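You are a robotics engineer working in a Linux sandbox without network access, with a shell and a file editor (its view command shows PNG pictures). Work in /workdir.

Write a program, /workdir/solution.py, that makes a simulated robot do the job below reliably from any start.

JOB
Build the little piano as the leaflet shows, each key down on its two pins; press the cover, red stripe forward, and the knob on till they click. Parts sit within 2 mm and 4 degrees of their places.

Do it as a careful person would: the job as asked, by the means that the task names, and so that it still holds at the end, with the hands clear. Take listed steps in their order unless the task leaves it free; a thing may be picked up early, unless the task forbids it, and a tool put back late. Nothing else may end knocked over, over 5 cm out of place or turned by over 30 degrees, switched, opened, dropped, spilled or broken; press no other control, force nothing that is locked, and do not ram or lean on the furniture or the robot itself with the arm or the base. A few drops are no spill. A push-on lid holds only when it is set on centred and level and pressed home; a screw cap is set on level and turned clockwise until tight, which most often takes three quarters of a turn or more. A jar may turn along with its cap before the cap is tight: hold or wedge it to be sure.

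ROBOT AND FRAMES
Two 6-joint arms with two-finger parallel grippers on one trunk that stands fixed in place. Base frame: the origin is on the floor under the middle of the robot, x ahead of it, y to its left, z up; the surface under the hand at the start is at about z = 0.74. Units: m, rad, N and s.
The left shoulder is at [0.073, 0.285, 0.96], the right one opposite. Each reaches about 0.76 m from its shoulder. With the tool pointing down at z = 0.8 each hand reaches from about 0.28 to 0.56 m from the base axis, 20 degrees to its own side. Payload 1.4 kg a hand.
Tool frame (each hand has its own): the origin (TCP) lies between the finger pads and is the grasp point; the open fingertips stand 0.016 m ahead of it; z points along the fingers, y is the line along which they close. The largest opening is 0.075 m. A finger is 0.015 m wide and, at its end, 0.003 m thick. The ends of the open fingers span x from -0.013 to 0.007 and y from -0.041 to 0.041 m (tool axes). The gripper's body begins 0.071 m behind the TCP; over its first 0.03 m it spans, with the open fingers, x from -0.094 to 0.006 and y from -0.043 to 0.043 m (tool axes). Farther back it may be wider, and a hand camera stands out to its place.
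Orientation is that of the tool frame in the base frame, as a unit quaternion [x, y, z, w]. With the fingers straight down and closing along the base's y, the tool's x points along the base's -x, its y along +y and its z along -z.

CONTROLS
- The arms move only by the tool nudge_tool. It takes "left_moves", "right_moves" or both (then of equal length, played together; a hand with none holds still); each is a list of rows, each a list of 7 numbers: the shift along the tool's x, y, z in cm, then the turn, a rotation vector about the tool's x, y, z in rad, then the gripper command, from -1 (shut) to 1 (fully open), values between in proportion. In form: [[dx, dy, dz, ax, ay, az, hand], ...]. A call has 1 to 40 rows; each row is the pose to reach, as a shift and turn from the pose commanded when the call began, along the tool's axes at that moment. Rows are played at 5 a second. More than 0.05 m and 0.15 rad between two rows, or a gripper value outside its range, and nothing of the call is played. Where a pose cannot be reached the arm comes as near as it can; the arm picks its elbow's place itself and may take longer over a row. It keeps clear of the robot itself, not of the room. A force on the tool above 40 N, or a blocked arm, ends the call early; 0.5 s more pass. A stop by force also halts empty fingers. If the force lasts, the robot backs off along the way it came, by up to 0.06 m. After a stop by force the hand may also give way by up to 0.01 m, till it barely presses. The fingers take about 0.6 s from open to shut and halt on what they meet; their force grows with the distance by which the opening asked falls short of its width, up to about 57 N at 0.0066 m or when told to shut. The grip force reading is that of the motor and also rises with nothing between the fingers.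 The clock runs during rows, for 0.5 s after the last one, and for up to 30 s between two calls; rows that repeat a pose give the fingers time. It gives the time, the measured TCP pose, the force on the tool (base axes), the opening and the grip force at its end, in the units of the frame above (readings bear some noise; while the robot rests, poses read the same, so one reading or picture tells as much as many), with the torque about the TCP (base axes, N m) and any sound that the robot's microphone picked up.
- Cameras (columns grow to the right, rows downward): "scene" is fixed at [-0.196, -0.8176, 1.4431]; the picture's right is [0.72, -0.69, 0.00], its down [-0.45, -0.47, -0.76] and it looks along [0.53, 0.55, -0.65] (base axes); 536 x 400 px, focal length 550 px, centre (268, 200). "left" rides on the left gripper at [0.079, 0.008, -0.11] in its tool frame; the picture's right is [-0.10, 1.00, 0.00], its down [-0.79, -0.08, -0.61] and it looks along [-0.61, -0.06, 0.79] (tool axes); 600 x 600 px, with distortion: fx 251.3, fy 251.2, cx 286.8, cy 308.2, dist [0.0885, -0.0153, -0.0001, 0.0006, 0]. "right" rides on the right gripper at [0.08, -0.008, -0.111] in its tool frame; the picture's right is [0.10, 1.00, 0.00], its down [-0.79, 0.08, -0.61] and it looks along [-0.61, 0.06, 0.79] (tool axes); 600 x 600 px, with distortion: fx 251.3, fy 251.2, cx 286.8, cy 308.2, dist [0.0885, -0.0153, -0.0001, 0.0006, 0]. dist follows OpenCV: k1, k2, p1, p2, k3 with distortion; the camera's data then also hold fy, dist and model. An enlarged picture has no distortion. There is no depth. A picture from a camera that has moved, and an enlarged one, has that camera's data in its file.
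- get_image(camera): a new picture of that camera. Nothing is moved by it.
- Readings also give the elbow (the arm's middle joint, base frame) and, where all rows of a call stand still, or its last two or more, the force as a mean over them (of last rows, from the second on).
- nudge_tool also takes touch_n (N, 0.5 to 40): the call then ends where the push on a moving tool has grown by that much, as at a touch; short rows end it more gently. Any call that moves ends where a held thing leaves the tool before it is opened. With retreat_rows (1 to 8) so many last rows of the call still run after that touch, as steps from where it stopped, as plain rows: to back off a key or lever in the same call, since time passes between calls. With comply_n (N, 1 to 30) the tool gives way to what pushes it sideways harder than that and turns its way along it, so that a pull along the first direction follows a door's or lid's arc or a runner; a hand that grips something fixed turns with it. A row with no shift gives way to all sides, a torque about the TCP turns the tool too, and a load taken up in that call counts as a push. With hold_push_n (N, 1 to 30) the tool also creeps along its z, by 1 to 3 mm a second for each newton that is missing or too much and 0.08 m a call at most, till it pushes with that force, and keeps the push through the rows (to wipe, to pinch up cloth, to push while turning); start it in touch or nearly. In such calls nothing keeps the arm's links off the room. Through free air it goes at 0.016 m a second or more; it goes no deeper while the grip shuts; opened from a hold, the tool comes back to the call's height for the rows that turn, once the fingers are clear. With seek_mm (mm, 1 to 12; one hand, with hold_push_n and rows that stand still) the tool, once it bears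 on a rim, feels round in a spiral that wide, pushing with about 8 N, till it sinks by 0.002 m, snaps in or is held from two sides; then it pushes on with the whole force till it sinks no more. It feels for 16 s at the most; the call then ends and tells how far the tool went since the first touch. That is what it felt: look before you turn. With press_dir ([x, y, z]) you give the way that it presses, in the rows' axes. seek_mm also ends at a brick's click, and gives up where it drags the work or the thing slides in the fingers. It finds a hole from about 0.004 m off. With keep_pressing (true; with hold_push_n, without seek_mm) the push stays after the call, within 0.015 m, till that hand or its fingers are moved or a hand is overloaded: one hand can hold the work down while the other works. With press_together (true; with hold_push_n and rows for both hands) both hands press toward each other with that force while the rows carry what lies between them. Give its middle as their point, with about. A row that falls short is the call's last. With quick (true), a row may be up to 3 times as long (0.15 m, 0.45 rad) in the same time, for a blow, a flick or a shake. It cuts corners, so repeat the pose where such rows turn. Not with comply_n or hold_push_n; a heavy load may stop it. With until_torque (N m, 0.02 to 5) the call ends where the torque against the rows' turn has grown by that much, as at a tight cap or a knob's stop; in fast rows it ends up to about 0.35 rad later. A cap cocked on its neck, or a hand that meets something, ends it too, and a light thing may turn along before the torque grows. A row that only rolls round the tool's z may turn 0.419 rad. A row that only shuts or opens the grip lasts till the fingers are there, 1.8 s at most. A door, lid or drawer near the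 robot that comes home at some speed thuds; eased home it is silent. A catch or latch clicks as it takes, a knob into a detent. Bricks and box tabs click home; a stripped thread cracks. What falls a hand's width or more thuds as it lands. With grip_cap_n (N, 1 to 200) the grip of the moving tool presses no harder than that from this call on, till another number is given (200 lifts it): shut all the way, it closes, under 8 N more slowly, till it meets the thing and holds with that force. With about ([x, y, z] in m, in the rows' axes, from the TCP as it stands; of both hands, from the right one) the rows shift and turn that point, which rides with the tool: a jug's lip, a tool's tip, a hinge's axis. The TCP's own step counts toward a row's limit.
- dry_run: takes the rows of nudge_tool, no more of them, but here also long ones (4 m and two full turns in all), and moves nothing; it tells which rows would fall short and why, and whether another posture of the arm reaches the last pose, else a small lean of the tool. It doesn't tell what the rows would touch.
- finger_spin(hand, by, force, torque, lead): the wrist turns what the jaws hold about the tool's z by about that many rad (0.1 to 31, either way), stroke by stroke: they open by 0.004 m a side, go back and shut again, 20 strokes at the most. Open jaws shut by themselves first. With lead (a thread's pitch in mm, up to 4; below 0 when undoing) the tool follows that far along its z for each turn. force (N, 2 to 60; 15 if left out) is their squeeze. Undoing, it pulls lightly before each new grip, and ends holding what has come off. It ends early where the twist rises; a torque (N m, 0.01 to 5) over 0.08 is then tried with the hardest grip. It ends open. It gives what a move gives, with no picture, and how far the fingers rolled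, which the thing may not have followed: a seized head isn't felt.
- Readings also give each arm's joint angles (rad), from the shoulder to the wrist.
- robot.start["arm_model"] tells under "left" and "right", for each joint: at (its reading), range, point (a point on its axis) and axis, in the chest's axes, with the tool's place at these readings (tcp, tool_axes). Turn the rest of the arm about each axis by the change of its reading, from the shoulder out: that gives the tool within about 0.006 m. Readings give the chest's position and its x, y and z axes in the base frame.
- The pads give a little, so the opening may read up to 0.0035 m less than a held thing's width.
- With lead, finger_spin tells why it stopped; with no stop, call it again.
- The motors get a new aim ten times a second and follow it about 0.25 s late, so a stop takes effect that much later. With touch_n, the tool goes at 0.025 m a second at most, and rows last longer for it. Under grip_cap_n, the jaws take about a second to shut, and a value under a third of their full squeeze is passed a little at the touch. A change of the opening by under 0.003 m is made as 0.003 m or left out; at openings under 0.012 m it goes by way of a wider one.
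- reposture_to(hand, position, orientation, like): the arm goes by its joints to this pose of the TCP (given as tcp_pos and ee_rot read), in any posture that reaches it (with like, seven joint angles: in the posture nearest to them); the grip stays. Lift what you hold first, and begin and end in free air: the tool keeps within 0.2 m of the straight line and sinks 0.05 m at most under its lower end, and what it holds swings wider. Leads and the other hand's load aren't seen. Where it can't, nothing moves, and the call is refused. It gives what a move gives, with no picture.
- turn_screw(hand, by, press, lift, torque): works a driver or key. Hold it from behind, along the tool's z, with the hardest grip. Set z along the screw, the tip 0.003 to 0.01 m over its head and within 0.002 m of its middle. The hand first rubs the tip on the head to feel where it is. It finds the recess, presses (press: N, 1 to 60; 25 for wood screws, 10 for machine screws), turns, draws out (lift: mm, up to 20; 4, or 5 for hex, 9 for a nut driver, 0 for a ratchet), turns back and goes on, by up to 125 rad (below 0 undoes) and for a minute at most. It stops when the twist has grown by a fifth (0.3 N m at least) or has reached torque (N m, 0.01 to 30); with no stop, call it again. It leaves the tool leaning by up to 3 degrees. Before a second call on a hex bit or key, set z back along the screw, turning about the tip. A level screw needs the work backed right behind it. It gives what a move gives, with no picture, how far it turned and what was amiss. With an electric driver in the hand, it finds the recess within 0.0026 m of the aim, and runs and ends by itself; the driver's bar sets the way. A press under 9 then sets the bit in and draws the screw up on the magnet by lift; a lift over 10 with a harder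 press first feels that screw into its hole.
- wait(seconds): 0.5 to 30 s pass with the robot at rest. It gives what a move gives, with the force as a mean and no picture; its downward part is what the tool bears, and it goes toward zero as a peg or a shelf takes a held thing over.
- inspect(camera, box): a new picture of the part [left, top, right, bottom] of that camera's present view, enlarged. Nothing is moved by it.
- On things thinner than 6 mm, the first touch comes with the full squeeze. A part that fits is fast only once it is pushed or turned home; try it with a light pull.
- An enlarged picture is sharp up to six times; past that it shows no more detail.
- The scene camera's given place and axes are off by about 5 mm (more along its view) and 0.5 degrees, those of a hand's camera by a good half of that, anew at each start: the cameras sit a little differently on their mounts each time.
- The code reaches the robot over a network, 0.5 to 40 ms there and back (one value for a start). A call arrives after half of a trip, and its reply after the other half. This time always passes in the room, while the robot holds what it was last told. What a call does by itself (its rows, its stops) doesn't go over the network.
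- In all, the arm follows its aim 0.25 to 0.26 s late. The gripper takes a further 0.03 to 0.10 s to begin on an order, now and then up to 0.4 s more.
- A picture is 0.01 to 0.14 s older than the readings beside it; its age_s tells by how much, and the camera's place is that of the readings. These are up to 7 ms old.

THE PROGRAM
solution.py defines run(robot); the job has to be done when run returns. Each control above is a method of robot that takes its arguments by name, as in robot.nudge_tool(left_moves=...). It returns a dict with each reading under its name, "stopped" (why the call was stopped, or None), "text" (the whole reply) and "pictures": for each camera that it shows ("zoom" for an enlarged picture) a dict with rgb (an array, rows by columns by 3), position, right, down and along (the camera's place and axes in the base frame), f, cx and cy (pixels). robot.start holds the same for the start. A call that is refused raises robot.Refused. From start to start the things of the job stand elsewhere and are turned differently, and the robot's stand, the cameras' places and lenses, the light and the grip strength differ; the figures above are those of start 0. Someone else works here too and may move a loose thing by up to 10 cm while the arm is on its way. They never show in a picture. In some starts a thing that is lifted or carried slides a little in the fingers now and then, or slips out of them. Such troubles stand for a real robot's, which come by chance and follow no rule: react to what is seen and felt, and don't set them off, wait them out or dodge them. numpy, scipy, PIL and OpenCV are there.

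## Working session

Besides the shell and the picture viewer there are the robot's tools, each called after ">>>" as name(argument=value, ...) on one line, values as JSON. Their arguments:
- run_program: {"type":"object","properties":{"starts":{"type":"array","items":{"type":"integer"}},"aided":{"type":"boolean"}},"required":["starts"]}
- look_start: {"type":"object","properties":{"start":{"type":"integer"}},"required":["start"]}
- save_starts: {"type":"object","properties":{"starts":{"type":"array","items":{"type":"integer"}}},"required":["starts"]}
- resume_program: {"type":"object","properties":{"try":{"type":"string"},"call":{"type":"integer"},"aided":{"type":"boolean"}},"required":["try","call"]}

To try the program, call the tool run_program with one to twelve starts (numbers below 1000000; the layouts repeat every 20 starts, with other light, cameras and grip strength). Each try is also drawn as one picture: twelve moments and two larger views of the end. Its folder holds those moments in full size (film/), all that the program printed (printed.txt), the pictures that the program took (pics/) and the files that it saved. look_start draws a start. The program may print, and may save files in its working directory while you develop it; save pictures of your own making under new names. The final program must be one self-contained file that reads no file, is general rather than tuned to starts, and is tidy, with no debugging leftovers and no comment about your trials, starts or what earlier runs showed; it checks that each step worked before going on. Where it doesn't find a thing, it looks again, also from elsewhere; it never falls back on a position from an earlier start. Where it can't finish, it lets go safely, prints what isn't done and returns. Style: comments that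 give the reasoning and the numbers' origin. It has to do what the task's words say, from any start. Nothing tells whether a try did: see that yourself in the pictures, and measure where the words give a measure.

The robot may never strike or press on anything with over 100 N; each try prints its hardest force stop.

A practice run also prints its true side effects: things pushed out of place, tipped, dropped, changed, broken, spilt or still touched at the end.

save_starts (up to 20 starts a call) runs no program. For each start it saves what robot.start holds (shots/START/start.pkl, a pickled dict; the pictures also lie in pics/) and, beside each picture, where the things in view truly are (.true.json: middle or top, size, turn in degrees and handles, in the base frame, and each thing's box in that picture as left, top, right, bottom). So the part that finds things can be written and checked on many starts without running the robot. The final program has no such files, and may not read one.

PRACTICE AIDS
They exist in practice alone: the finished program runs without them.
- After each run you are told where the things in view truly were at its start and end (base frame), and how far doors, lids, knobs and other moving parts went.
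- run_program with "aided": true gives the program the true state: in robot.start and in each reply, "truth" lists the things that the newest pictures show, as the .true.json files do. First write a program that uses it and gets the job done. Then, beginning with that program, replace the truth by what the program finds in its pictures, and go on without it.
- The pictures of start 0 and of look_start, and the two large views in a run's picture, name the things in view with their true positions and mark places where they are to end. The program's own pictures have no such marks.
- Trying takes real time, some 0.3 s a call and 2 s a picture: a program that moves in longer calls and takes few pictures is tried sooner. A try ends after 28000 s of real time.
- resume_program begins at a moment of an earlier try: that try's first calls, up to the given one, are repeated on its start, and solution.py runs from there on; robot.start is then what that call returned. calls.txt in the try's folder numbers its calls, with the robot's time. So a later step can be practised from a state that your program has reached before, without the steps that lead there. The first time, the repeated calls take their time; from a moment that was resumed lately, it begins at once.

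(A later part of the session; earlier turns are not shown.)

```bash
cd /workdir; ls -R runs/003_start7; head -c 5000 runs/003_start7/printed.txt; cat runs/003_start7/calls.txt
```

```text
runs/003_start7:
calls.txt
film
film.png
pics
printed.txt
solution.py

runs/003_start7/film:
00_0s.png
01_0s.png
02_0s.png
03_0s.png
04_0s.png
05_0s.png
06_2s.png
07_2s.png
08_2s.png
09_2s.png
10_2s.png
11_2s.png

runs/003_start7/pics:
000_left.json
000_left.png
000_right.json
000_right.png
000_scene.json
000_scene.png
001_zoom.json
001_zoom.png
002_zoom.json
002_zoom.png
003_zoom.json
003_zoom.png
004_zoom.json
004_zoom.png
005_zoom.json
005_zoom.png
006_zoom.json
006_zoom.png
010_left.json
010_left.png
/workdir/runs/003_start7 ['.link', 'solution.py', 'printed.txt', 'pics'] True
['Refused', 'start']
dict_keys(['stopped', 'text', 't', 'left_tcp_pos', 'left_ee_rot', 'left_wrist_force', 'left_moment', 'left_grip_width', 'left_grip_force', 'left_joint angles', 'left_elbow', 'right_tcp_pos', 'right_ee_rot', 'right_wrist_force', 'right_moment', 'right_grip_width', 'right_grip_force', 'right_joint angles', 'right_elbow', 'chest position', 'chest axes', 'truth', 'pictures', 'arm_model'])
[{'name': 'key bed', 'centre': [0.475, 0.01, 0.765], 'size': [0.248, 0.183, 0.05], 'yaw': -97.0, 'tilt': 0, 'foot_top_z': [0.74, 0.79]}, {'name': 'c note key', 'centre': [0.367, 0.283, 0.752], 'size': [0.022, 0.165, 0.016], 'yaw': -1.0, 'tilt': 0, 'foot_top_z': [0.744, 0.76]}, {'name': 'sharp key', 'centre': [0.461, -0.211, 0.758], 'size': [0.012, 0.116, 0.028], 'yaw': -87.0, 'tilt': 0, 'foot_top_z': [0.744, 0.771]}, {'name': 'd note key', 'centre': [0.58, 0.353, 0.752], 'size': [0.022, 0.165, 0.016], 'yaw': -173.0, 'tilt': 0, 'foot_top_z': [0.744, 0.76]}, {'name': 'sharp key', 'centre': [0.461, -0.257, 0.758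], 'size': [0.012, 0.116, 0.028], 'yaw': -90.0, 'tilt': 0, 'foot_top_z': [0.744, 0.771]}, {'name': 'e note key', 'centre': [0.315, 0.283, 0.752], 'size': [0.023, 0.165, 0.016], 'yaw': 1.0, 'tilt': 0, 'foot_top_z': [0.744, 0.76]}, {'name': 'f note key', 'centre': [0.471, 0.283, 0.752], 'size': [0.022, 0.165, 0.016], 'yaw': 2.0, 'tilt': 0, 'foot_top_z': [0.744, 0.76]}, {'name': 'sharp key', 'centre': [0.462, -0.303, 0.758], 'size': [0.012, 0.116, 0.028], 'yaw': -89.0, 'tilt': 0, 'foot_top_z': [0.744, 0.771]}, {'name': 'g note key', 'centre': [0.419, 0.283, 0.752], 'size': [0.022, 0.165, 0.016], 'yaw': 0.0, 'tilt': 0, 'foot_top_z': [0.744, 0.76]}, {'name': 'sharp key', 'centre': [0.463, -0.349, 0.758], 'size': [0.012, 0.116, 0.028], 'yaw': -91.0, 'tilt': 0, 'foot_top_z': [0.744, 0.771]}, {'name': 'a note key', 'centre': [0.523, 0.283, 0.752], 'size': [0.022, 0.165, 0.016], 'yaw': -1.0, 'tilt': 0, 'foot_top_z': [0.744, 0.76]}, {'name': 'sharp key', 'centre': [0.464, -0.395, 0.758], 'size': [0.012, 0.116, 0.028], 'yaw': -88.0, 'tilt': 0, 'foot_top_z': [0.744, 0.771]}, {'name': 'b note key', 'centre': [0.311, -0.261, 0.752], 'size': [0.023, 0.165, 0.016], 'yaw': 8.0, 'tilt': 0, 'foot_top_z': [0.744, 0.76]}, {'name': 'top c note key', 'centre': [0.367, -0.285, 0.752], 'size': [0.023, 0.165, 0.016], 'yaw': -178.0, 'tilt': 0, 'foot_top_z': [0.744, 0.76]}, {'name': 'key cover', 'centre': [0.575, -0.3, 0.754], 'size': [0.217, 0.04, 0.02], 'yaw': -89.0, 'tilt': 0, 'foot_top_z': [0.744, 0.764]}, {'name': 'volume knob', 'centre': [0.445, 0.408, 0.753], 'size': [0.024, 0.024, 0.018], 'yaw': -90.0, 'tilt': 0, 'foot_top_z': [0.744, 0.762]}]
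2.22 times; it has an f, cx and cy of its own dict_keys(['stopped', 'text', '2.22 times; it has an f, cx and cy of its own', 'truth', 'pictures'])
{'zoom': {'position': array([-0.0041, -0.8652,  1.0852]), 'right': array([ 0.8383, -0.5453,  0.    ]), 'down': array([-0.1264, -0.1944, -0.9727]), 'along': array([ 0.5304,  0.8154, -0.2319]), 'f': 1221.1, 'cx': 174.7, 'cy': 233.3, 'age_s': 0.101, 'rgb': (400, 536, 3)}}
t: 1.0
left_tcp_pos: [0.2984, 0.1506, 1.0112]
left_ee_rot: [0.003, 1.0, -0.007, 0.001]
left_wrist_force: [0.5, 0.3, 0.2]
left_moment: [0.01, -0.02, -0.01]
left_grip_width: 0.0752
left_grip_force: 0.1
left_joint angles: [0.482, 0.182, 0.0, 1.501, 1.45, 1.559, 0.476]
left_elbow: [0.1199, 0.269, 1.2201]
right_tcp_pos: [0.3148, -0.1024, 0.9719]
right_ee_rot: [-0.007, 1.0, 0.004, -0.002]
right_wrist_force: [-1.3, 0.4, -1.5]
right_moment: [-0.02, -0.01, 0.01]
right_grip_width: 0.0752
right_grip_force: 0.0
right_joint angles: [0.581, 0.332, 0.0, 1.47, 1.339, 1.56, 0.567]
right_elbow: [0.1491, -0.2421, 1.2098]
right joints allow a turn about the tool's z of: [1.396, -2.793]
chest position: [-0.0001, 0.0002, 0.9599]
chest axes: [[1.0, 0.0, 0.0], [0.0, 1.0, 0.0], [0.0, 0.0, 1.0]] dict_keys(['stopped', 'text', 't', 'left_tcp_pos', 'left_ee_rot', 'left_wrist_force', 'left_moment', 'left_grip_width', 'left_grip_force', 'left_joint angles', 'left_elbow', 'right_tcp_pos', 'right_ee_rot', 'right_wrist_force', 'right_moment', 'right_grip_width', 'right_grip_force', 'right_joint angles', 'right_elbow', "right joints allow a turn about the tool's z of", 'chest position', 'chest axes', 'truth', 'pictures']) dict_keys([])
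every row is in reach dict_keys(['stopped', 'text', 'every row is in reach', 'truth', 'pictures'])
t: 2.0
left_tcp_pos: [0.2984, 0.1506, 1.0112]
left_ee_rot: [0.003, 1.0, -0.007, 0.001]
left_wrist_force: [-0.3, 0.4, -0.9]
left_mean force: [-0.41, -0.06, -0.07]
left_moment: [-0.03, 0.04, 0.01]
left_grip_width: 0.0752
left_grip_force: 0.0
left_joint angles: [0.482, 0.182, 0.0, 1.501, 1.45, 1.559, 0.476]
left_elbow: [0.1199, 0.269, 1.2201]
right_tcp_pos: [0.3138, -0.1033, 0.9726]
right_ee_rot: [-0.007, 1.0, 0.002, -0.004]
right_wrist_force: [-0.9, -0.3, -1.5]
right_mean force: [-1.16, -0.65, -1.32]
righ1 0.1 s inspect
2 0.1 s inspect
3 0.1 s inspect
4 0.1 s inspect
5 0.2 s inspect
6 0.2 s inspect
7 1.0 s nudge_tool
8 1.0 s dry_run
9 2.0 s wait
10 2.0 s get_image
```

View /workdir/runs/003_start7/pics/001_zoom.png

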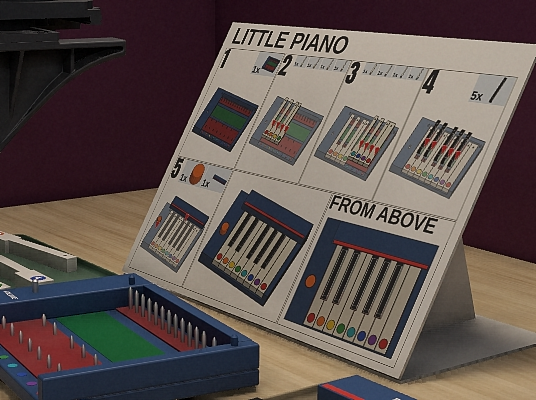

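View /workdir/runs/003_start7/film.png

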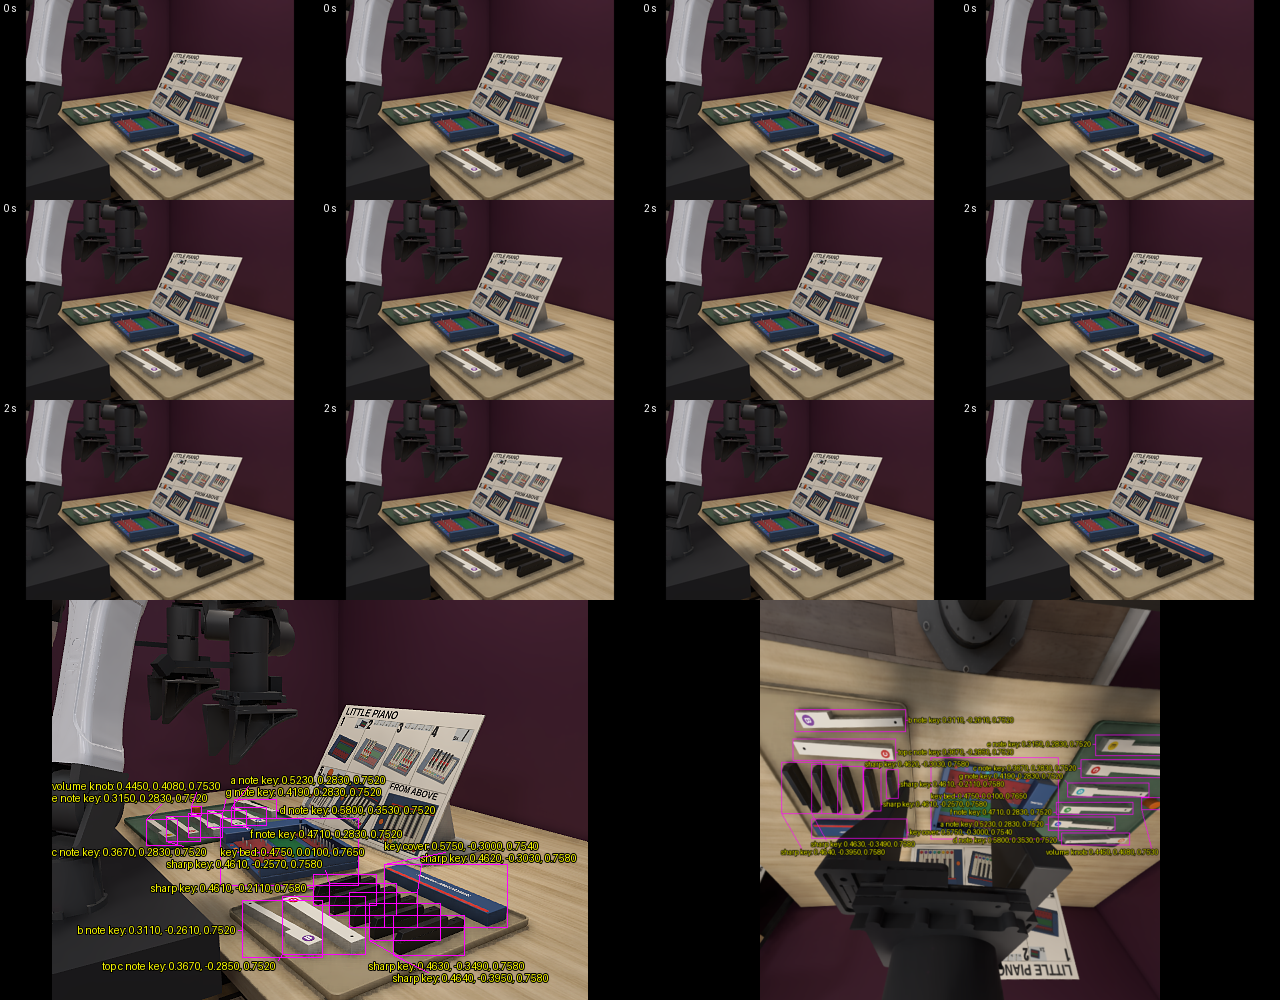

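```bash
cd /workdir; python3 -c "
from PIL import Image
ims=[Image.open(f'runs/003_start7/pics/00{i}_zoom.png') for i in range(2,7)]
W,H=ims[0].size
m=Image.new('RGB',(W*3,H*2))
for i,im in enumerate(ims): m.paste(im,((i%3)*W,(i//3)*H))
m.save('view/a.png')
"
```

```text
(no output)
```

View /workdir/view/a.png

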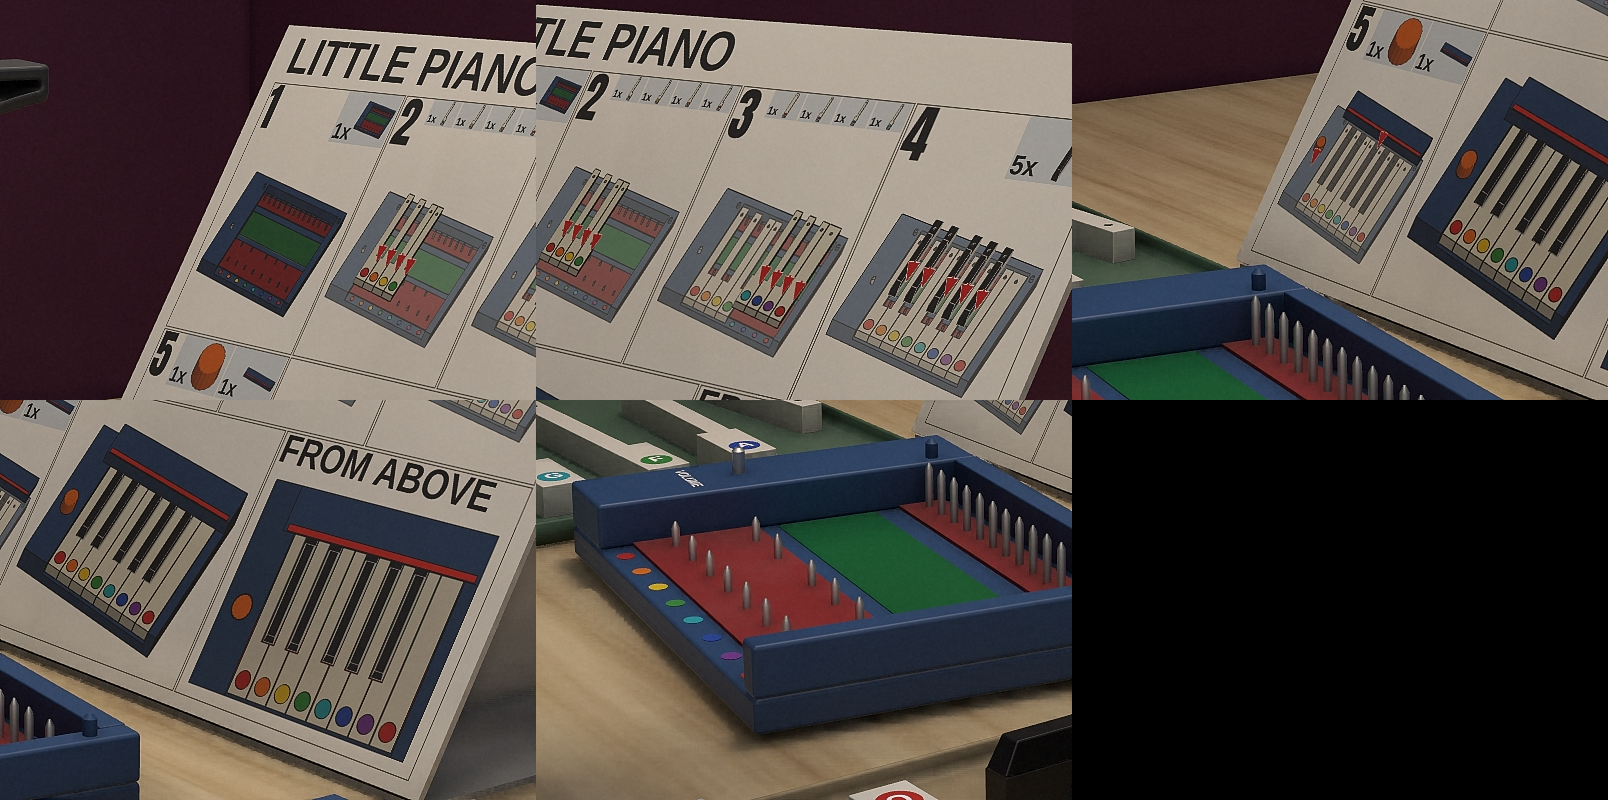

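```bash
mkdir -p /workdir/dev; cd /workdir; cat > dev/kin.py <<'EOF'
import numpy as np
from scipy.spatial.transform import Rotation as Rot
J=[0,1,3,4,5,6]
def T_(R=np.eye(3),p=(0,0,0)):
    T=np.eye(4); T[:3,:3]=R; T[:3,3]=p; return T
def rv(v): return Rot.from_rotvec(v).as_matrix()
def inv(T): return T_(T[:3,:3].T,-T[:3,:3].T@T[:3,3])
def down(x,y,z,yaw=0.,pitch=0.):
    # yaw 0: tool x = -base x
    return T_(rv([0,0,yaw])@np.diag([-1.,1,-1])@rv([0,pitch,0]),(x,y,z))
class Kin:
    def __init__(s,start,side):
        m=start['arm_model'][side]
        C=T_(np.array(start['chest axes']).T,start['chest position'])
        s.at=np.array(m['at'])[J]; s.rng=np.array(m['range'])[J]
        s.pt=np.array(m['point'])[J]@C[:3,:3].T+C[:3,3]
        ax=np.array(m['axis'])[J]@C[:3,:3].T; s.ax=ax/np.linalg.norm(ax,axis=1)[:,None]
        U,_,V=np.linalg.svd(np.array(m['tool_axes']).T)
        s.T0=C@T_(U@V,m['tcp'])
    def fk(s,q,jac=False):
        T=np.eye(4); A=[];P=[]
        for i in range(6):
            A.append(T[:3,:3]@s.ax[i]);P.append(T[:3,:3]@s.pt[i]+T[:3,3])
            R=rv(s.ax[i]*(q[i]-s.at[i])); T=T@T_(R,s.pt[i]-R@s.pt[i])
        T=T@s.T0
        if not jac: return T
        A=np.array(A);P=np.array(P)
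        return T,np.vstack([np.cross(A,T[:3,3]-P).T,A.T])
    def ik(s,T,q):
        q=np.array(q,float)
        for it in range(60):
            F,Jm=s.fk(q,True)
            e=np.r_[T[:3,3]-F[:3,3],Rot.from_matrix(T[:3,:3]@F[:3,:3].T).as_rotvec()]
            if np.abs(e).max()<1e-7: break
            d=np.linalg.solve(Jm.T@Jm+1e-6*np.eye(6),Jm.T@e)
            q+=d*min(1,0.3/np.abs(d).max())
        return q,np.abs(e).max()
def meas(r,side): return T_(Rot.from_quat(r[side+'_ee_rot']).as_matrix(),r[side+'_tcp_pos'])
def qmeas(r,side): return np.array(r[side+'_joint angles'])[J]
def diff(A,B): return np.r_[(A[:3,3]-B[:3,3])*1000,np.degrees(Rot.from_matrix(A[:3,:3]@B[:3,:3].T).as_rotvec())]
class Arm:
    def __init__(s,robot,side):
        s.r=robot;s.side=side;s.k=Kin(robot.start,side);s.cmd=s.k.T0.copy();s.g=1;s.last=robot.start
    def row(s,T,g):
        D=inv(s.cmd)@T
        return list(D[:3,3]*100)+list(Rot.from_matrix(D[:3,:3]).as_rotvec())+[g]
    def go(s,T,g=None,step=0.03,hold=0,**kw):
        if g is None: g=s.g
        D=inv(s.cmd)@T; w=Rot.from_matrix(D[:3,:3]).as_rotvec()
        n=max(1,int(np.ceil(max(np.linalg.norm(D[:3,3])/step,np.linalg.norm(w)/0.12))))
        rows=[list(D[:3,3]*100*(i+1)/n)+list(w*(i+1)/n)+[g] for i in range(n)]
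        rows+=[rows[-1]]*hold
        s.last=s.r.nudge_tool(**{s.side+'_moves':[[float(x) for x in r] for r in rows]},**kw)
        s.cmd=T.copy();s.g=g
        return s.last
    def rows(s,Ts,g=None,**kw):
        if g is None: g=s.g
        s.last=s.r.nudge_tool(**{s.side+'_moves':[[float(x) for x in s.row(T,g)] for T in Ts]},**kw)
        s.cmd=Ts[-1].copy();s.g=g
        return s.last
EOF
cat > solution.py <<'EOF'
import sys; sys.path.insert(0,'/workdir/dev')
import numpy as np, time
from kin import *
np.set_printoptions(precision=2,suppress=True,linewidth=160)
def run(robot):
    t0=time.time()
    a=Arm(robot,'right'); b=Arm(robot,'left')
    b.go(down(0.3,0.35,0.98))
    def rep(tag):
        r=a.last; q=qmeas(r,'right'); qc,_=a.k.ik(a.cmd,q)
        print(tag,'t',r['t'],'meas-cmd',diff(meas(r,'right'),a.cmd),'fk-meas',diff(a.k.fk(q),meas(r,'right'))[:3],'dq mrad',(q-qc)*1000,'F',r['right_wrist_force'],r['stopped'])
    T=down(0.40,-0.05,0.84)
    a.go(T); rep('go')
    a.last=robot.wait(seconds=1); rep('wait')
    a.last=robot.wait(seconds=3); rep('wait')
    q0,_=a.k.ik(T,qmeas(a.last,'right'))
    for j in range(6):
        for d in [5,10,15,20,30,40,30,20,10,0,-10,-20,-30,0]:
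            q=q0.copy(); q[j]+=d*1e-3*(1 if j<3 else 2)
            a.go(a.k.fk(q)); 
            print('j',j,'cmd',d*(1 if j<3 else 2),'q-q0',(qmeas(a.last,'right')-q0)*1000, 'F',a.last['right_wrist_force'])
    print(time.time()-t0)
    r=robot.reposture_to(hand='right',position=list(T[:3,3]),orientation=list(Rot.from_matrix(T[:3,:3]).as_quat()))
    a.last=r;a.cmd=T; rep('reposture'); print(r['text'])
    t0=time.time()
    robot.get_image(camera='right')
    print(time.time()-t0)
    robot.inspect(camera='right',box=[200,100,400,300])
    print(time.time()-t0)
EOF
```

```text
(no output)
```

>>> run_program(starts=[7])

```text
start 7: the program ran to its end; ended at 73 s after 91 calls; force stops 0; side effects: none; picture: runs/004_start7/film.png
truly, at the start (base frame, m): key bed middle [0.475, 0.01, 0.765], turned -97.0 degrees; c note key middle [0.367, 0.283, 0.752], turned -1.0 degrees; sharp key middle [0.461, -0.211, 0.758], turned -87.0 degrees; d note key middle [0.58, 0.353, 0.752], turned -173.0 degrees; sharp key middle [0.461, -0.257, 0.758], turned -90.0 degrees; e note key middle [0.315, 0.283, 0.752], turned 1.0 degrees; f note key middle [0.471, 0.283, 0.752], turned 2.0 degrees; sharp key middle [0.462, -0.303, 0.758], turned -89.0 degrees; g note key middle [0.419, 0.283, 0.752], turned 0.0 degrees; sharp key middle [0.463, -0.349, 0.758], turned -91.0 degrees; a note key middle [0.523, 0.283, 0.752], turned -1.0 degrees; sharp key middle [0.464, -0.395, 0.758], turned -88.0 degrees; b note key middle [0.311, -0.261, 0.752], turned 8.0 degrees; top c note key middle [0.367, -0.285, 0.752], turned -178.0 degrees; key cover middle [0.575, -0.3, 0.754], turned -89.0 degrees; volume knob middle [0.445, 0.408, 0.753], turned -90.0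 degrees
truly, at the end (base frame, m): key bed middle [0.475, 0.01, 0.765], turned -97.0 degrees; c note key middle [0.367, 0.283, 0.752], turned -1.0 degrees; sharp key middle [0.461, -0.211, 0.758], turned -87.0 degrees; d note key middle [0.58, 0.353, 0.752], turned -173.0 degrees; sharp key middle [0.461, -0.257, 0.758], turned -90.0 degrees; e note key middle [0.315, 0.283, 0.752], turned 1.0 degrees; f note key middle [0.471, 0.283, 0.752], turned 2.0 degrees; sharp key middle [0.462, -0.303, 0.758], turned -89.0 degrees; g note key middle [0.419, 0.283, 0.752], turned 0.0 degrees; sharp key middle [0.463, -0.349, 0.758], turned -91.0 degrees; a note key middle [0.523, 0.283, 0.752], turned -1.0 degrees; sharp key middle [0.464, -0.395, 0.758], turned -88.0 degrees; b note key middle [0.311, -0.261, 0.752], turned 8.0 degrees; top c note key middle [0.367, -0.285, 0.752], turned -178.0 degrees; key cover middle [0.575, -0.3, 0.754], turned -89.0 degrees; volume knob middle [0.445, 0.408, 0.753], turned -90.0 degrees
-2.7  -1.58 -3.64 -3.34 56.28 -4.63] F [0.2, -1.1, -0.5]
j 4 cmd 20 q-q0 [-2.7  -1.58 -3.64 -3.34 36.28 -4.63] F [-0.1, 0.2, -0.3]
j 4 cmd 0 q-q0 [-2.7  -1.58 -3.64 -1.34 19.28 -4.63] F [0.2, -0.2, -0.4]
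j 4 cmd -20 q-q0 [-2.7  -1.58 -3.64 -3.34 -6.72 -4.63] F [1.4, 0.7, 0.6]
j 4 cmd -40 q-q0 [ -2.7   -1.58  -3.64  -3.34 -22.72  -4.63] F [-0.5, -0.6, -0.5]
j 4 cmd -60 q-q0 [ -2.7   -1.58  -3.64  -3.34 -45.72  -4.63] F [1.0, 0.5, 0.5]
j 4 cmd 0 q-q0 [ -2.7   -1.58  -3.64  -3.34 -18.72  -4.63] F [0.5, 0.0, 0.0]
j 5 cmd 10 q-q0 [-2.7  -1.58 -1.64 -5.34 -4.72 -4.63] F [1.1, -0.1, 0.0]
j 5 cmd 20 q-q0 [-2.7  -1.58 -1.64 -3.34 -6.72  1.37] F [0.5, 1.8, 0.4]
j 5 cmd 30 q-q0 [-4.7  -1.58 -1.64 -3.34 -6.72 11.37] F [0.1, 0.6, 1.0]
j 5 cmd 40 q-q0 [-4.7  -1.58 -1.64 -3.34 -6.72 22.37] F [0.3, -0.1, -1.0]
j 5 cmd 60 q-q0 [-2.7  -1.58 -3.64 -3.34 -6.72 37.37] F [-1.4, -1.1, -0.2]
j 5 cmd 80 q-q0 [-4.7  -1.58 -1.64 -3.34 -6.72 60.37] F [-0.1, -0.4, 0.4]
j 5 cmd 60 q-q0 [-4.7  -1.58 -1.64 -3.34 -6.72 64.37] F [-0.1, -1.3, 0.4]
j 5 cmd 40 q-q0 [-2.7  -1.58 -1.64 -3.34 -6.72 53.37] F [1.2, 0.0, 0.6]
j 5 cmd 20 q-q0 [-2.7  -1.58 -1.64 -3.34 -6.72 32.37] F [0.3, -0.2, -0.7]
j 5 cmd 0 q-q0 [-4.7  -1.58 -1.64 -3.34 -6.72 13.37] F [0.5, 0.3, 0.4]
j 5 cmd -20 q-q0 [-4.7  -1.58 -1.64 -3.34 -6.72 -4.63] F [0.0, 0.0, 0.3]
j 5 cmd -40 q-q0 [ -2.7   -1.58  -1.64  -3.34  -6.72 -28.63] F [-0.5, 0.0, -0.2]
j 5 cmd -60 q-q0 [ -2.7   -1.58  -1.64  -3.34  -6.72 -45.63] F [0.2, 0.7, 0.6]
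j 5 cmd 0 q-q0 [ -4.7   -1.58  -1.64  -3.34  -6.72 -28.63] F [0.2, -0.1, 0.5]
15.630190372467041
reposture t 72.7 meas-cmd [ 1.3   0.2   1.4   0.46 -0.11  0.69] fk-meas [ 0.01 -0.02 -0.38] dq mrad [ -2.7   -1.58  -1.64  -3.34  -6.72 -14.63] F [0.7, -0.8, 0.5] None
t: 72.7
left_tcp_pos: [0.3003, 0.3466, 0.981]
left_ee_rot: [-0.003, 1.0, -0.002, -0.002]
left_wrist_force: [0.7, -0.6, 0.3]
left_moment: [0.01, 0.03, 0.01]
left_grip_width: 0.0752
left_grip_force: 0.2
left_joint angles: [-0.166, 0.065, 0.0, 1.756, 1.326, 1.567, -0.161]
left_elbow: [0.096, 0.3061, 1.2232]
right_tcp_pos: [0.4013, -0.0498, 0.8414]
right_ee_rot: [-0.006, 1.0, 0.004, 0.001]
right_wrist_force: [0.7, -0.8, 0.5]
right_moment: [-0.01, -0.03, 0.04]
right_grip_width: 0.0752
right_grip_force: 0.0
right_joint angles: [0.574, 0.819, 0.0, 1.227, 1.089, 1.564, 0.562]
right_elbow: [0.2391, -0.1839, 1.14]
chest position: [-0.0001, 0.0002, 0.9599]
chest axes: [[1.0, 0.0, 0.0], [0.0, 1.0, 0.0], [0.0, 0.0, 1.0]]
0.6240344047546387
1.0230183601379395
```

```bash
cd /workdir; cat $(ls -d runs/* | tail -1)/printed.txt
```

```text
go t 3.7 meas-cmd [-8.6  -2.6   4.7   0.    1.03  0.46] fk-meas [-0.35  0.38 -0.36] dq mrad [  4.3  -24.58  29.36  10.66  -8.72  -5.63] F [-2.6, -1.1, -1.3] None
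wait t 5.2 meas-cmd [-7.1  -1.6   4.8   0.11  0.69  0.46] fk-meas [ 0.1  -0.33 -0.31] dq mrad [  2.3  -22.58  24.36   8.66  -8.72  -5.63] F [-2.4, -0.7, -0.1] None
wait t 8.8 meas-cmd [-6.6  -1.6   4.9   0.11  0.69  0.46] fk-meas [ 0.11 -0.    0.  ] dq mrad [  2.3  -22.58  22.36   8.66  -8.72  -5.63] F [-2.7, -2.3, 0.5] None
j 0 cmd 5 q-q0 [  4.3  -22.58  19.36   8.66  -8.72  -5.63] F [-1.9, -2.2, 0.6]
j 0 cmd 10 q-q0 [  8.3  -22.58  19.36   8.66  -8.72  -5.63] F [-1.6, -1.9, -0.1]
j 0 cmd 15 q-q0 [  8.3  -22.58  19.36   8.66  -8.72  -5.63] F [-2.6, -1.2, -0.5]
j 0 cmd 20 q-q0 [ 15.3  -19.58  14.36   8.66  -8.72  -5.63] F [-1.7, -2.6, -0.2]
j 0 cmd 30 q-q0 [ 22.3  -19.58  14.36   7.66  -8.72  -5.63] F [-1.6, 0.1, 1.0]
j 0 cmd 40 q-q0 [ 34.3  -19.58  14.36   5.66  -6.72  -5.63] F [-1.3, -0.4, 0.6]
j 0 cmd 30 q-q0 [ 32.3  -19.58  14.36   3.66  -6.72  -5.63] F [-1.0, -0.6, 0.1]
j 0 cmd 20 q-q0 [ 27.3  -19.58  14.36   3.66  -4.72  -5.63] F [-3.1, -1.0, 0.0]
j 0 cmd 10 q-q0 [ 13.3  -19.58  14.36   3.66  -4.72  -5.63] F [-2.2, -0.5, 0.9]
j 0 cmd 0 q-q0 [  4.3  -17.58  10.36   5.66  -4.72  -5.63] F [-2.3, -1.3, 0.0]
j 0 cmd -10 q-q0 [ -5.7  -14.58   7.36   3.66  -4.72  -5.63] F [-2.6, -0.7, -0.3]
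j 0 cmd -20 q-q0 [-17.7  -14.58   8.36   3.66  -4.72  -5.63] F [-1.5, 0.0, 1.3]
j 0 cmd -30 q-q0 [-24.7  -14.58   7.36   3.66  -4.72  -5.63] F [-2.5, -1.2, -0.3]
j 0 cmd 0 q-q0 [-12.7  -14.58   7.36   3.66  -4.72  -5.63] F [-1.1, -1.4, -1.2]
j 1 cmd 5 q-q0 [ -9.7  -14.58   7.36   3.66  -4.72  -5.63] F [-2.0, -2.3, -0.3]
j 1 cmd 10 q-q0 [ -9.7  -14.58   7.36   3.66  -4.72  -5.63] F [-1.3, -1.0, 0.5]
j 1 cmd 15 q-q0 [-7.7  -8.58  7.36  3.66 -4.72 -4.63] F [-1.3, -1.2, 0.8]
j 1 cmd 20 q-q0 [-7.7  -5.58  7.36  3.66 -4.72 -4.63] F [-1.2, -1.1, 0.3]
j 1 cmd 30 q-q0 [-7.7  10.42  7.36  5.66 -4.72 -5.63] F [-2.1, -2.0, 0.0]
j 1 cmd 40 q-q0 [-5.7  15.42  7.36  3.66 -4.72 -4.63] F [-0.9, -1.1, -0.3]
j 1 cmd 30 q-q0 [-5.7  17.42  7.36  5.66 -4.72 -5.63] F [-0.9, -2.7, 0.1]
j 1 cmd 20 q-q0 [-5.7  17.42  7.36  3.66 -4.72 -4.63] F [-1.1, 0.0, -0.4]
j 1 cmd 10 q-q0 [-5.7  17.42  0.36  7.66 -4.72 -4.63] F [-1.3, -1.5, -0.2]
j 1 cmd 0 q-q0 [-5.7  15.42  0.36  5.66 -4.72 -5.63] F [-0.9, -0.6, -0.9]
j 1 cmd -10 q-q0 [-5.7  15.42  0.36  3.66 -4.72 -4.63] F [1.7, 0.8, 0.7]
j 1 cmd -20 q-q0 [-5.7   8.42  0.36  3.66 -4.72 -5.63] F [1.9, 0.3, -0.5]
j 1 cmd -30 q-q0 [-5.7   1.42  0.36  3.66 -3.72 -4.63] F [1.6, 1.6, -0.1]
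j 1 cmd 0 q-q0 [-5.7  -3.58  1.36  1.66 -3.72 -4.63] F [1.7, 0.9, 0.5]
j 2 cmd 5 q-q0 [-5.7  -1.58  0.36  1.66 -4.72 -4.63] F [1.1, 0.0, -0.5]
j 2 cmd 10 q-q0 [-5.7  -3.58  7.36  0.66 -4.72 -5.63] F [1.4, 0.5, 0.4]
j 2 cmd 15 q-q0 [-5.7  -3.58  7.36  0.66 -4.72 -5.63] F [1.5, 0.9, 0.6]
j 2 cmd 20 q-q0 [-5.7  -1.58  8.36  1.66 -4.72 -4.63] F [0.9, -0.1, 1.4]
j 2 cmd 30 q-q0 [-5.7  -3.58 22.36  1.66 -4.72 -5.63] F [1.0, 0.0, -0.3]
j 2 cmd 40 q-q0 [-5.7  -3.58 28.36  0.66 -4.72 -4.63] F [1.3, -0.2, 1.9]
j 2 cmd 30 q-q0 [-5.7  -1.58 28.36  3.66 -4.72 -5.63] F [-1.0, -0.9, -0.8]
j 2 cmd 20 q-q0 [-4.7  -1.58 28.36  3.66 -4.72 -4.63] F [-1.1, -2.0, 0.0]
j 2 cmd 10 q-q0 [-4.7  -1.58 21.36  3.66 -4.72 -4.63] F [-2.2, -0.9, -0.3]
j 2 cmd 0 q-q0 [-4.7  -1.58 19.36  1.66 -4.72 -5.63] F [-2.1, -2.1, -0.1]
j 2 cmd -10 q-q0 [-4.7  -1.58  8.36  0.66 -3.72 -4.63] F [-1.5, -1.9, -0.8]
j 2 cmd -20 q-q0 [-4.7  -1.58 -6.64  1.66 -3.72 -4.63] F [-2.2, -1.1, -0.9]
j 2 cmd -30 q-q0 [ -4.7   -1.58 -18.64   0.66  -4.72  -4.63] F [-1.5, -1.5, -0.4]
j 2 cmd 0 q-q0 [ -4.7   -1.58 -13.64   0.66  -3.72  -4.63] F [1.2, 0.9, 0.3]
j 3 cmd 10 q-q0 [-2.7  -1.58 -3.64  0.66 -3.72 -4.63] F [1.5, 0.8, -0.2]
j 3 cmd 20 q-q0 [-4.7  -1.58 -3.64 12.66 -4.72 -5.63] F [0.1, -0.7, 0.2]
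j 3 cmd 30 q-q0 [-2.7  -1.58 -3.64 17.66 -3.72 -5.63] F [0.3, -0.1, 0.5]
j 3 cmd 40 q-q0 [-4.7  -1.58 -3.64 28.66 -3.72 -5.63] F [0.7, -0.1, 0.6]
j 3 cmd 60 q-q0 [-4.7  -1.58 -3.64 41.66 -3.72 -5.63] F [1.3, 0.6, 0.6]
j 3 cmd 80 q-q0 [-4.7  -1.58 -3.64 61.66 -3.72 -5.63] F [1.3, -0.1, 0.1]
j 3 cmd 60 q-q0 [-4.7  -1.58 -3.64 64.66 -3.72 -5.63] F [-0.1, -1.1, -0.6]
j 3 cmd 40 q-q0 [-4.7  -1.58 -3.64 59.66 -3.72 -5.63] F [0.1, -0.6, 0.2]
j 3 cmd 20 q-q0 [-2.7  -1.58 -3.64 38.66 -3.72 -4.63] F [-0.7, 0.3, 0.0]
j 3 cmd 0 q-q0 [-2.7  -1.58 -3.64 14.66 -3.72 -4.63] F [0.0, -0.4, 0.9]
j 3 cmd -20 q-q0 [-2.7  -1.58 -3.64 -6.34 -3.72 -4.63] F [1.4, -0.1, 0.2]
j 3 cmd -40 q-q0 [ -2.7   -1.58  -3.64 -31.34  -3.72  -4.63] F [1.2, 0.6, -0.3]
j 3 cmd -60 q-q0 [ -2.7   -1.58  -3.64 -40.34  -3.72  -4.63] F [-0.6, -1.0, -0.4]
j 3 cmd 0 q-q0 [ -2.7   -1.58  -3.64 -20.34  -3.72  -4.63] F [0.8, 0.1, 0.4]
j 4 cmd 10 q-q0 [-2.7  -1.58 -3.64 -5.34 -1.72 -4.63] F [0.0, -1.0, 0.3]
j 4 cmd 20 q-q0 [-2.7  -1.58 -3.64 -3.34  9.28 -4.63] F [-0.5, -0.2, 0.2]
j 4 cmd 30 q-q0 [-4.7  -1.58 -3.64 -1.34 17.28 -4.63] F [0.5, 0.2, 0.6]
j 4 cmd 40 q-q0 [-2.7  -1.58 -3.64 -3.34 29.28 -4.63] F [0.1, -0.2, 0.7]
j 4 cmd 60 q-q0 [-2.7  -1.58 -3.64 -3.34 45.28 -4.63] F [0.6, 1.5, 0.4]
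j 4 cmd 80 q-q0 [-2.7  -1.58 -3.64 -3.34 68.28 -4.63] F [0.4, 1.0, 0.3]
j 4 cmd 60 q-q0 [-2.7  -1.58 -3.64 -3.34 70.28 -4.63] F [-0.4, -0.8, 0.3]
j 4 cmd 40 q-q0 [-2.7  -1.58 -3.64 -3.34 56.28 -4.63] F [0.2, -1.1, -0.5]
j 4 cmd 20 q-q0 [-2.7  -1.58 -3.64 -3.34 36.28 -4.63] F [-0.1, 0.2, -0.3]
j 4 cmd 0 q-q0 [-2.7  -1.58 -3.64 -1.34 19.28 -4.63] F [0.2, -0.2, -0.4]
j 4 cmd -20 q-q0 [-2.7  -1.58 -3.64 -3.34 -6.72 -4.63] F [1.4, 0.7, 0.6]
j 4 cmd -40 q-q0 [ -2.7   -1.58  -3.64  -3.34 -22.72  -4.63] F [-0.5, -0.6, -0.5]
j 4 cmd -60 q-q0 [ -2.7   -1.58  -3.64  -3.34 -45.72  -4.63] F [1.0, 0.5, 0.5]
j 4 cmd 0 q-q0 [ -2.7   -1.58  -3.64  -3.34 -18.72  -4.63] F [0.5, 0.0, 0.0]
j 5 cmd 10 q-q0 [-2.7  -1.58 -1.64 -5.34 -4.72 -4.63] F [1.1, -0.1, 0.0]
j 5 cmd 20 q-q0 [-2.7  -1.58 -1.64 -3.34 -6.72  1.37] F [0.5, 1.8, 0.4]
j 5 cmd 30 q-q0 [-4.7  -1.58 -1.64 -3.34 -6.72 11.37] F [0.1, 0.6, 1.0]
j 5 cmd 40 q-q0 [-4.7  -1.58 -1.64 -3.34 -6.72 22.37] F [0.3, -0.1, -1.0]
j 5 cmd 60 q-q0 [-2.7  -1.58 -3.64 -3.34 -6.72 37.37] F [-1.4, -1.1, -0.2]
j 5 cmd 80 q-q0 [-4.7  -1.58 -1.64 -3.34 -6.72 60.37] F [-0.1, -0.4, 0.4]
j 5 cmd 60 q-q0 [-4.7  -1.58 -1.64 -3.34 -6.72 64.37] F [-0.1, -1.3, 0.4]
j 5 cmd 40 q-q0 [-2.7  -1.58 -1.64 -3.34 -6.72 53.37] F [1.2, 0.0, 0.6]
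j 5 cmd 20 q-q0 [-2.7  -1.58 -1.64 -3.34 -6.72 32.37] F [0.3, -0.2, -0.7]
j 5 cmd 0 q-q0 [-4.7  -1.58 -1.64 -3.34 -6.72 13.37] F [0.5, 0.3, 0.4]
j 5 cmd -20 q-q0 [-4.7  -1.58 -1.64 -3.34 -6.72 -4.63] F [0.0, 0.0, 0.3]
j 5 cmd -40 q-q0 [ -2.7   -1.58  -1.64  -3.34  -6.72 -28.63] F [-0.5, 0.0, -0.2]
j 5 cmd -60 q-q0 [ -2.7   -1.58  -1.64  -3.34  -6.72 -45.63] F [0.2, 0.7, 0.6]
j 5 cmd 0 q-q0 [ -4.7   -1.58  -1.64  -3.34  -6.72 -28.63] F [0.2, -0.1, 0.5]
15.630190372467041
reposture t 72.7 meas-cmd [ 1.3   0.2   1.4   0.46 -0.11  0.69] fk-meas [ 0.01 -0.02 -0.38] dq mrad [ -2.7   -1.58  -1.64  -3.34  -6.72 -14.63] F [0.7, -0.8, 0.5] None
t: 72.7
left_tcp_pos: [0.3003, 0.3466, 0.981]
left_ee_rot: [-0.003, 1.0, -0.002, -0.002]
left_wrist_force: [0.7, -0.6, 0.3]
left_moment: [0.01, 0.03, 0.01]
left_grip_width: 0.0752
left_grip_force: 0.2
left_joint angles: [-0.166, 0.065, 0.0, 1.756, 1.326, 1.567, -0.161]
left_elbow: [0.096, 0.3061, 1.2232]
right_tcp_pos: [0.4013, -0.0498, 0.8414]
right_ee_rot: [-0.006, 1.0, 0.004, 0.001]
right_wrist_force: [0.7, -0.8, 0.5]
right_moment: [-0.01, -0.03, 0.04]
right_grip_width: 0.0752
right_grip_force: 0.0
right_joint angles: [0.574, 0.819, 0.0, 1.227, 1.089, 1.564, 0.562]
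right_elbow: [0.2391, -0.1839, 1.14]
chest position: [-0.0001, 0.0002, 0.9599]
chest axes: [[1.0, 0.0, 0.0], [0.0, 1.0, 0.0], [0.0, 0.0, 1.0]]
0.6240344047546387
1.0230183601379395
```

```bash
cd /workdir; cat >> dev/kin.py <<'EOF'
def camT(p):
    U,_,V=np.linalg.svd(np.array([p['right'],p['down'],p['along']]).T)
    return T_(U@V,p['position'])
def look(pos,target,dn):
    z=np.array(target,float)-pos; z/=np.linalg.norm(z)
    x=np.cross(dn,z); x/=np.linalg.norm(x)
    return T_(np.array([x,np.cross(z,x),z]).T,pos)
def jgo(a,T,g=None,hold=0):
    q0,_=a.k.ik(a.cmd,qmeas(a.last,a.side)); q1,e=a.k.ik(T,q0)
    ok=e<1e-4 and np.all(q1>a.k.rng[:,0]) and np.all(q1<a.k.rng[:,1])
    if not ok:
        print('unreachable',q1,e); return False
    n=int(np.ceil(max(np.abs(q1-q0).max()/0.06,1)))
    Ts=[a.k.fk(q0+(q1-q0)*(i+1)/n) for i in range(n)]+[T]*hold
    for i in range(0,len(Ts),40): a.rows(Ts[i:i+40],g)
    return True
EOF
cat > solution.py <<'EOF'
import sys; sys.path.insert(0,'/workdir/dev')
import numpy as np, time
from kin import *
np.set_printoptions(precision=2,suppress=True,linewidth=160)
def run(robot):
    a=Arm(robot,'right'); b=Arm(robot,'left')
    b.go(down(0.3,0.35,0.98))
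    TC=inv(a.k.T0)@camT(robot.start['pictures']['right'])
    bed=[t for t in robot.start['truth'] if t['name']=='key bed'][0]
    c=np.array(bed['centre'])
    for off,tg in [((0.0,0,0.22),(0,0,0)),((-0.10,0,0.16),(0,0,0)),((-0.05,-0.10,0.17),(0,0,0)),((-0.04,0.07,0.17),(0,0,0))]:
        C=look(c+off,c+tg,[1,0.3,0])
        if not jgo(a,C@inv(TC)): continue
        robot.wait(seconds=2)
        robot.get_image(camera='right')
        robot.inspect(camera='right',box=[100,120,480,500])
        for x in (120,290):
            for y in (140,310):
                robot.inspect(camera='right',box=[x,y,x+170,y+170])
EOF
```

```text
(no output)
```

>>> run_program(starts=[9], aided=true)

```text
start 9: the program ran to its end; ended at 13 s after 17 calls; force stops 0; side effects: none; picture: runs/005_start9/film.png
truly, at the start (base frame, m): key bed middle [0.341, -0.075, 0.765], turned -91.0 degrees; c note key middle [0.32, 0.188, 0.752], turned -1.0 degrees; sharp key middle [0.414, -0.294, 0.758], turned -86.0 degrees; d note key middle [0.528, 0.188, 0.752], turned 1.0 degrees; sharp key middle [0.416, -0.34, 0.758], turned -89.0 degrees; e note key middle [0.268, 0.188, 0.752], turned 1.0 degrees; f note key middle [0.424, 0.188, 0.752], turned 2.0 degrees; sharp key middle [0.417, -0.386, 0.758], turned -88.0 degrees; g note key middle [0.372, 0.188, 0.752], turned 0.0 degrees; sharp key middle [0.419, -0.432, 0.758], turned -90.0 degrees; a note key middle [0.476, 0.188, 0.752], turned -1.0 degrees; sharp key middle [0.42, -0.478, 0.758], turned -87.0 degrees; b note key middle [0.269, -0.371, 0.752], turned -179.0 degrees; top c note key middle [0.321, -0.369, 0.752], turned -177.0 degrees; key cover middle [0.53, -0.382, 0.754], turned -88.0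 degrees; volume knob middle [0.398, 0.313, 0.753], turned -90.0 degrees
truly, at the end (base frame, m): key bed middle [0.341, -0.075, 0.765], turned -91.0 degrees; c note key middle [0.32, 0.188, 0.752], turned -1.0 degrees; sharp key middle [0.414, -0.294, 0.758], turned -86.0 degrees; d note key middle [0.528, 0.188, 0.752], turned 1.0 degrees; sharp key middle [0.416, -0.34, 0.758], turned -89.0 degrees; e note key middle [0.268, 0.188, 0.752], turned 1.0 degrees; f note key middle [0.424, 0.188, 0.752], turned 2.0 degrees; sharp key middle [0.417, -0.386, 0.758], turned -88.0 degrees; g note key middle [0.372, 0.188, 0.752], turned 0.0 degrees; sharp key middle [0.419, -0.432, 0.758], turned -90.0 degrees; a note key middle [0.476, 0.188, 0.752], turned -1.0 degrees; sharp key middle [0.42, -0.478, 0.758], turned -87.0 degrees; b note key middle [0.269, -0.371, 0.752], turned -179.0 degrees; top c note key middle [0.321, -0.369, 0.752], turned -177.0 degrees; key cover middle [0.53, -0.382, 0.754], turned -88.0 degrees; volume knob middle [0.398, 0.313, 0.753], turned -90.0 degrees
unreachable [0.57 1.31 0.55 1.91 1.4  0.32] 2.1361984958723212e-09
unreachable [0.71 1.41 0.51 1.91 1.68 0.69] 0.0026275391436988427
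```

```bash
cd /workdir; cat > dev/mont.py <<'EOF'
import sys
from PIL import Image, ImageDraw
def mont(files,out,cols=3,size=None):
    ims=[Image.open(f).convert('RGB') for f in files]
    if size: ims=[im.resize((size,int(size*im.size[1]/im.size[0])),Image.LANCZOS) for im in ims]
    W=max(i.size[0] for i in ims);H=max(i.size[1] for i in ims)
    m=Image.new('RGB',(W*min(cols,len(ims)),H*((len(ims)+cols-1)//cols)))
    for i,(im,f) in enumerate(zip(ims,files)):
        ImageDraw.Draw(im).text((3,3),f.split('/')[-1],fill=(255,255,0)); m.paste(im,((i%cols)*W,(i//cols)*H))
    m.save(out)
if __name__=='__main__':
    mont(sys.argv[3:],'/workdir/view/a.png',int(sys.argv[1]),int(sys.argv[2]) or None)
EOF
R=$(ls -d runs/* | tail -1); cat $R/printed.txt; ls $R/pics/*.png | tr '\n' ' '; python3 dev/mont.py 3 0 $(ls $R/pics/*.png | sed -n 4,9p)
```

```text
unreachable [0.57 1.31 0.55 1.91 1.4  0.32] 2.1361984958723212e-09
unreachable [0.71 1.41 0.51 1.91 1.68 0.69] 0.0026275391436988427
runs/005_start9/pics/000_left.png runs/005_start9/pics/000_right.png runs/005_start9/pics/000_scene.png runs/005_start9/pics/005_right.png runs/005_start9/pics/006_zoom.png runs/005_start9/pics/007_zoom.png runs/005_start9/pics/008_zoom.png runs/005_start9/pics/009_zoom.png runs/005_start9/pics/010_zoom.png runs/005_start9/pics/014_right.png runs/005_start9/pics/015_zoom.png runs/005_start9/pics/016_zoom.png runs/005_start9/pics/017_zoom.png runs/005_start9/pics/018_zoom.png runs/005_start9/pics/019_zoom.png 
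```

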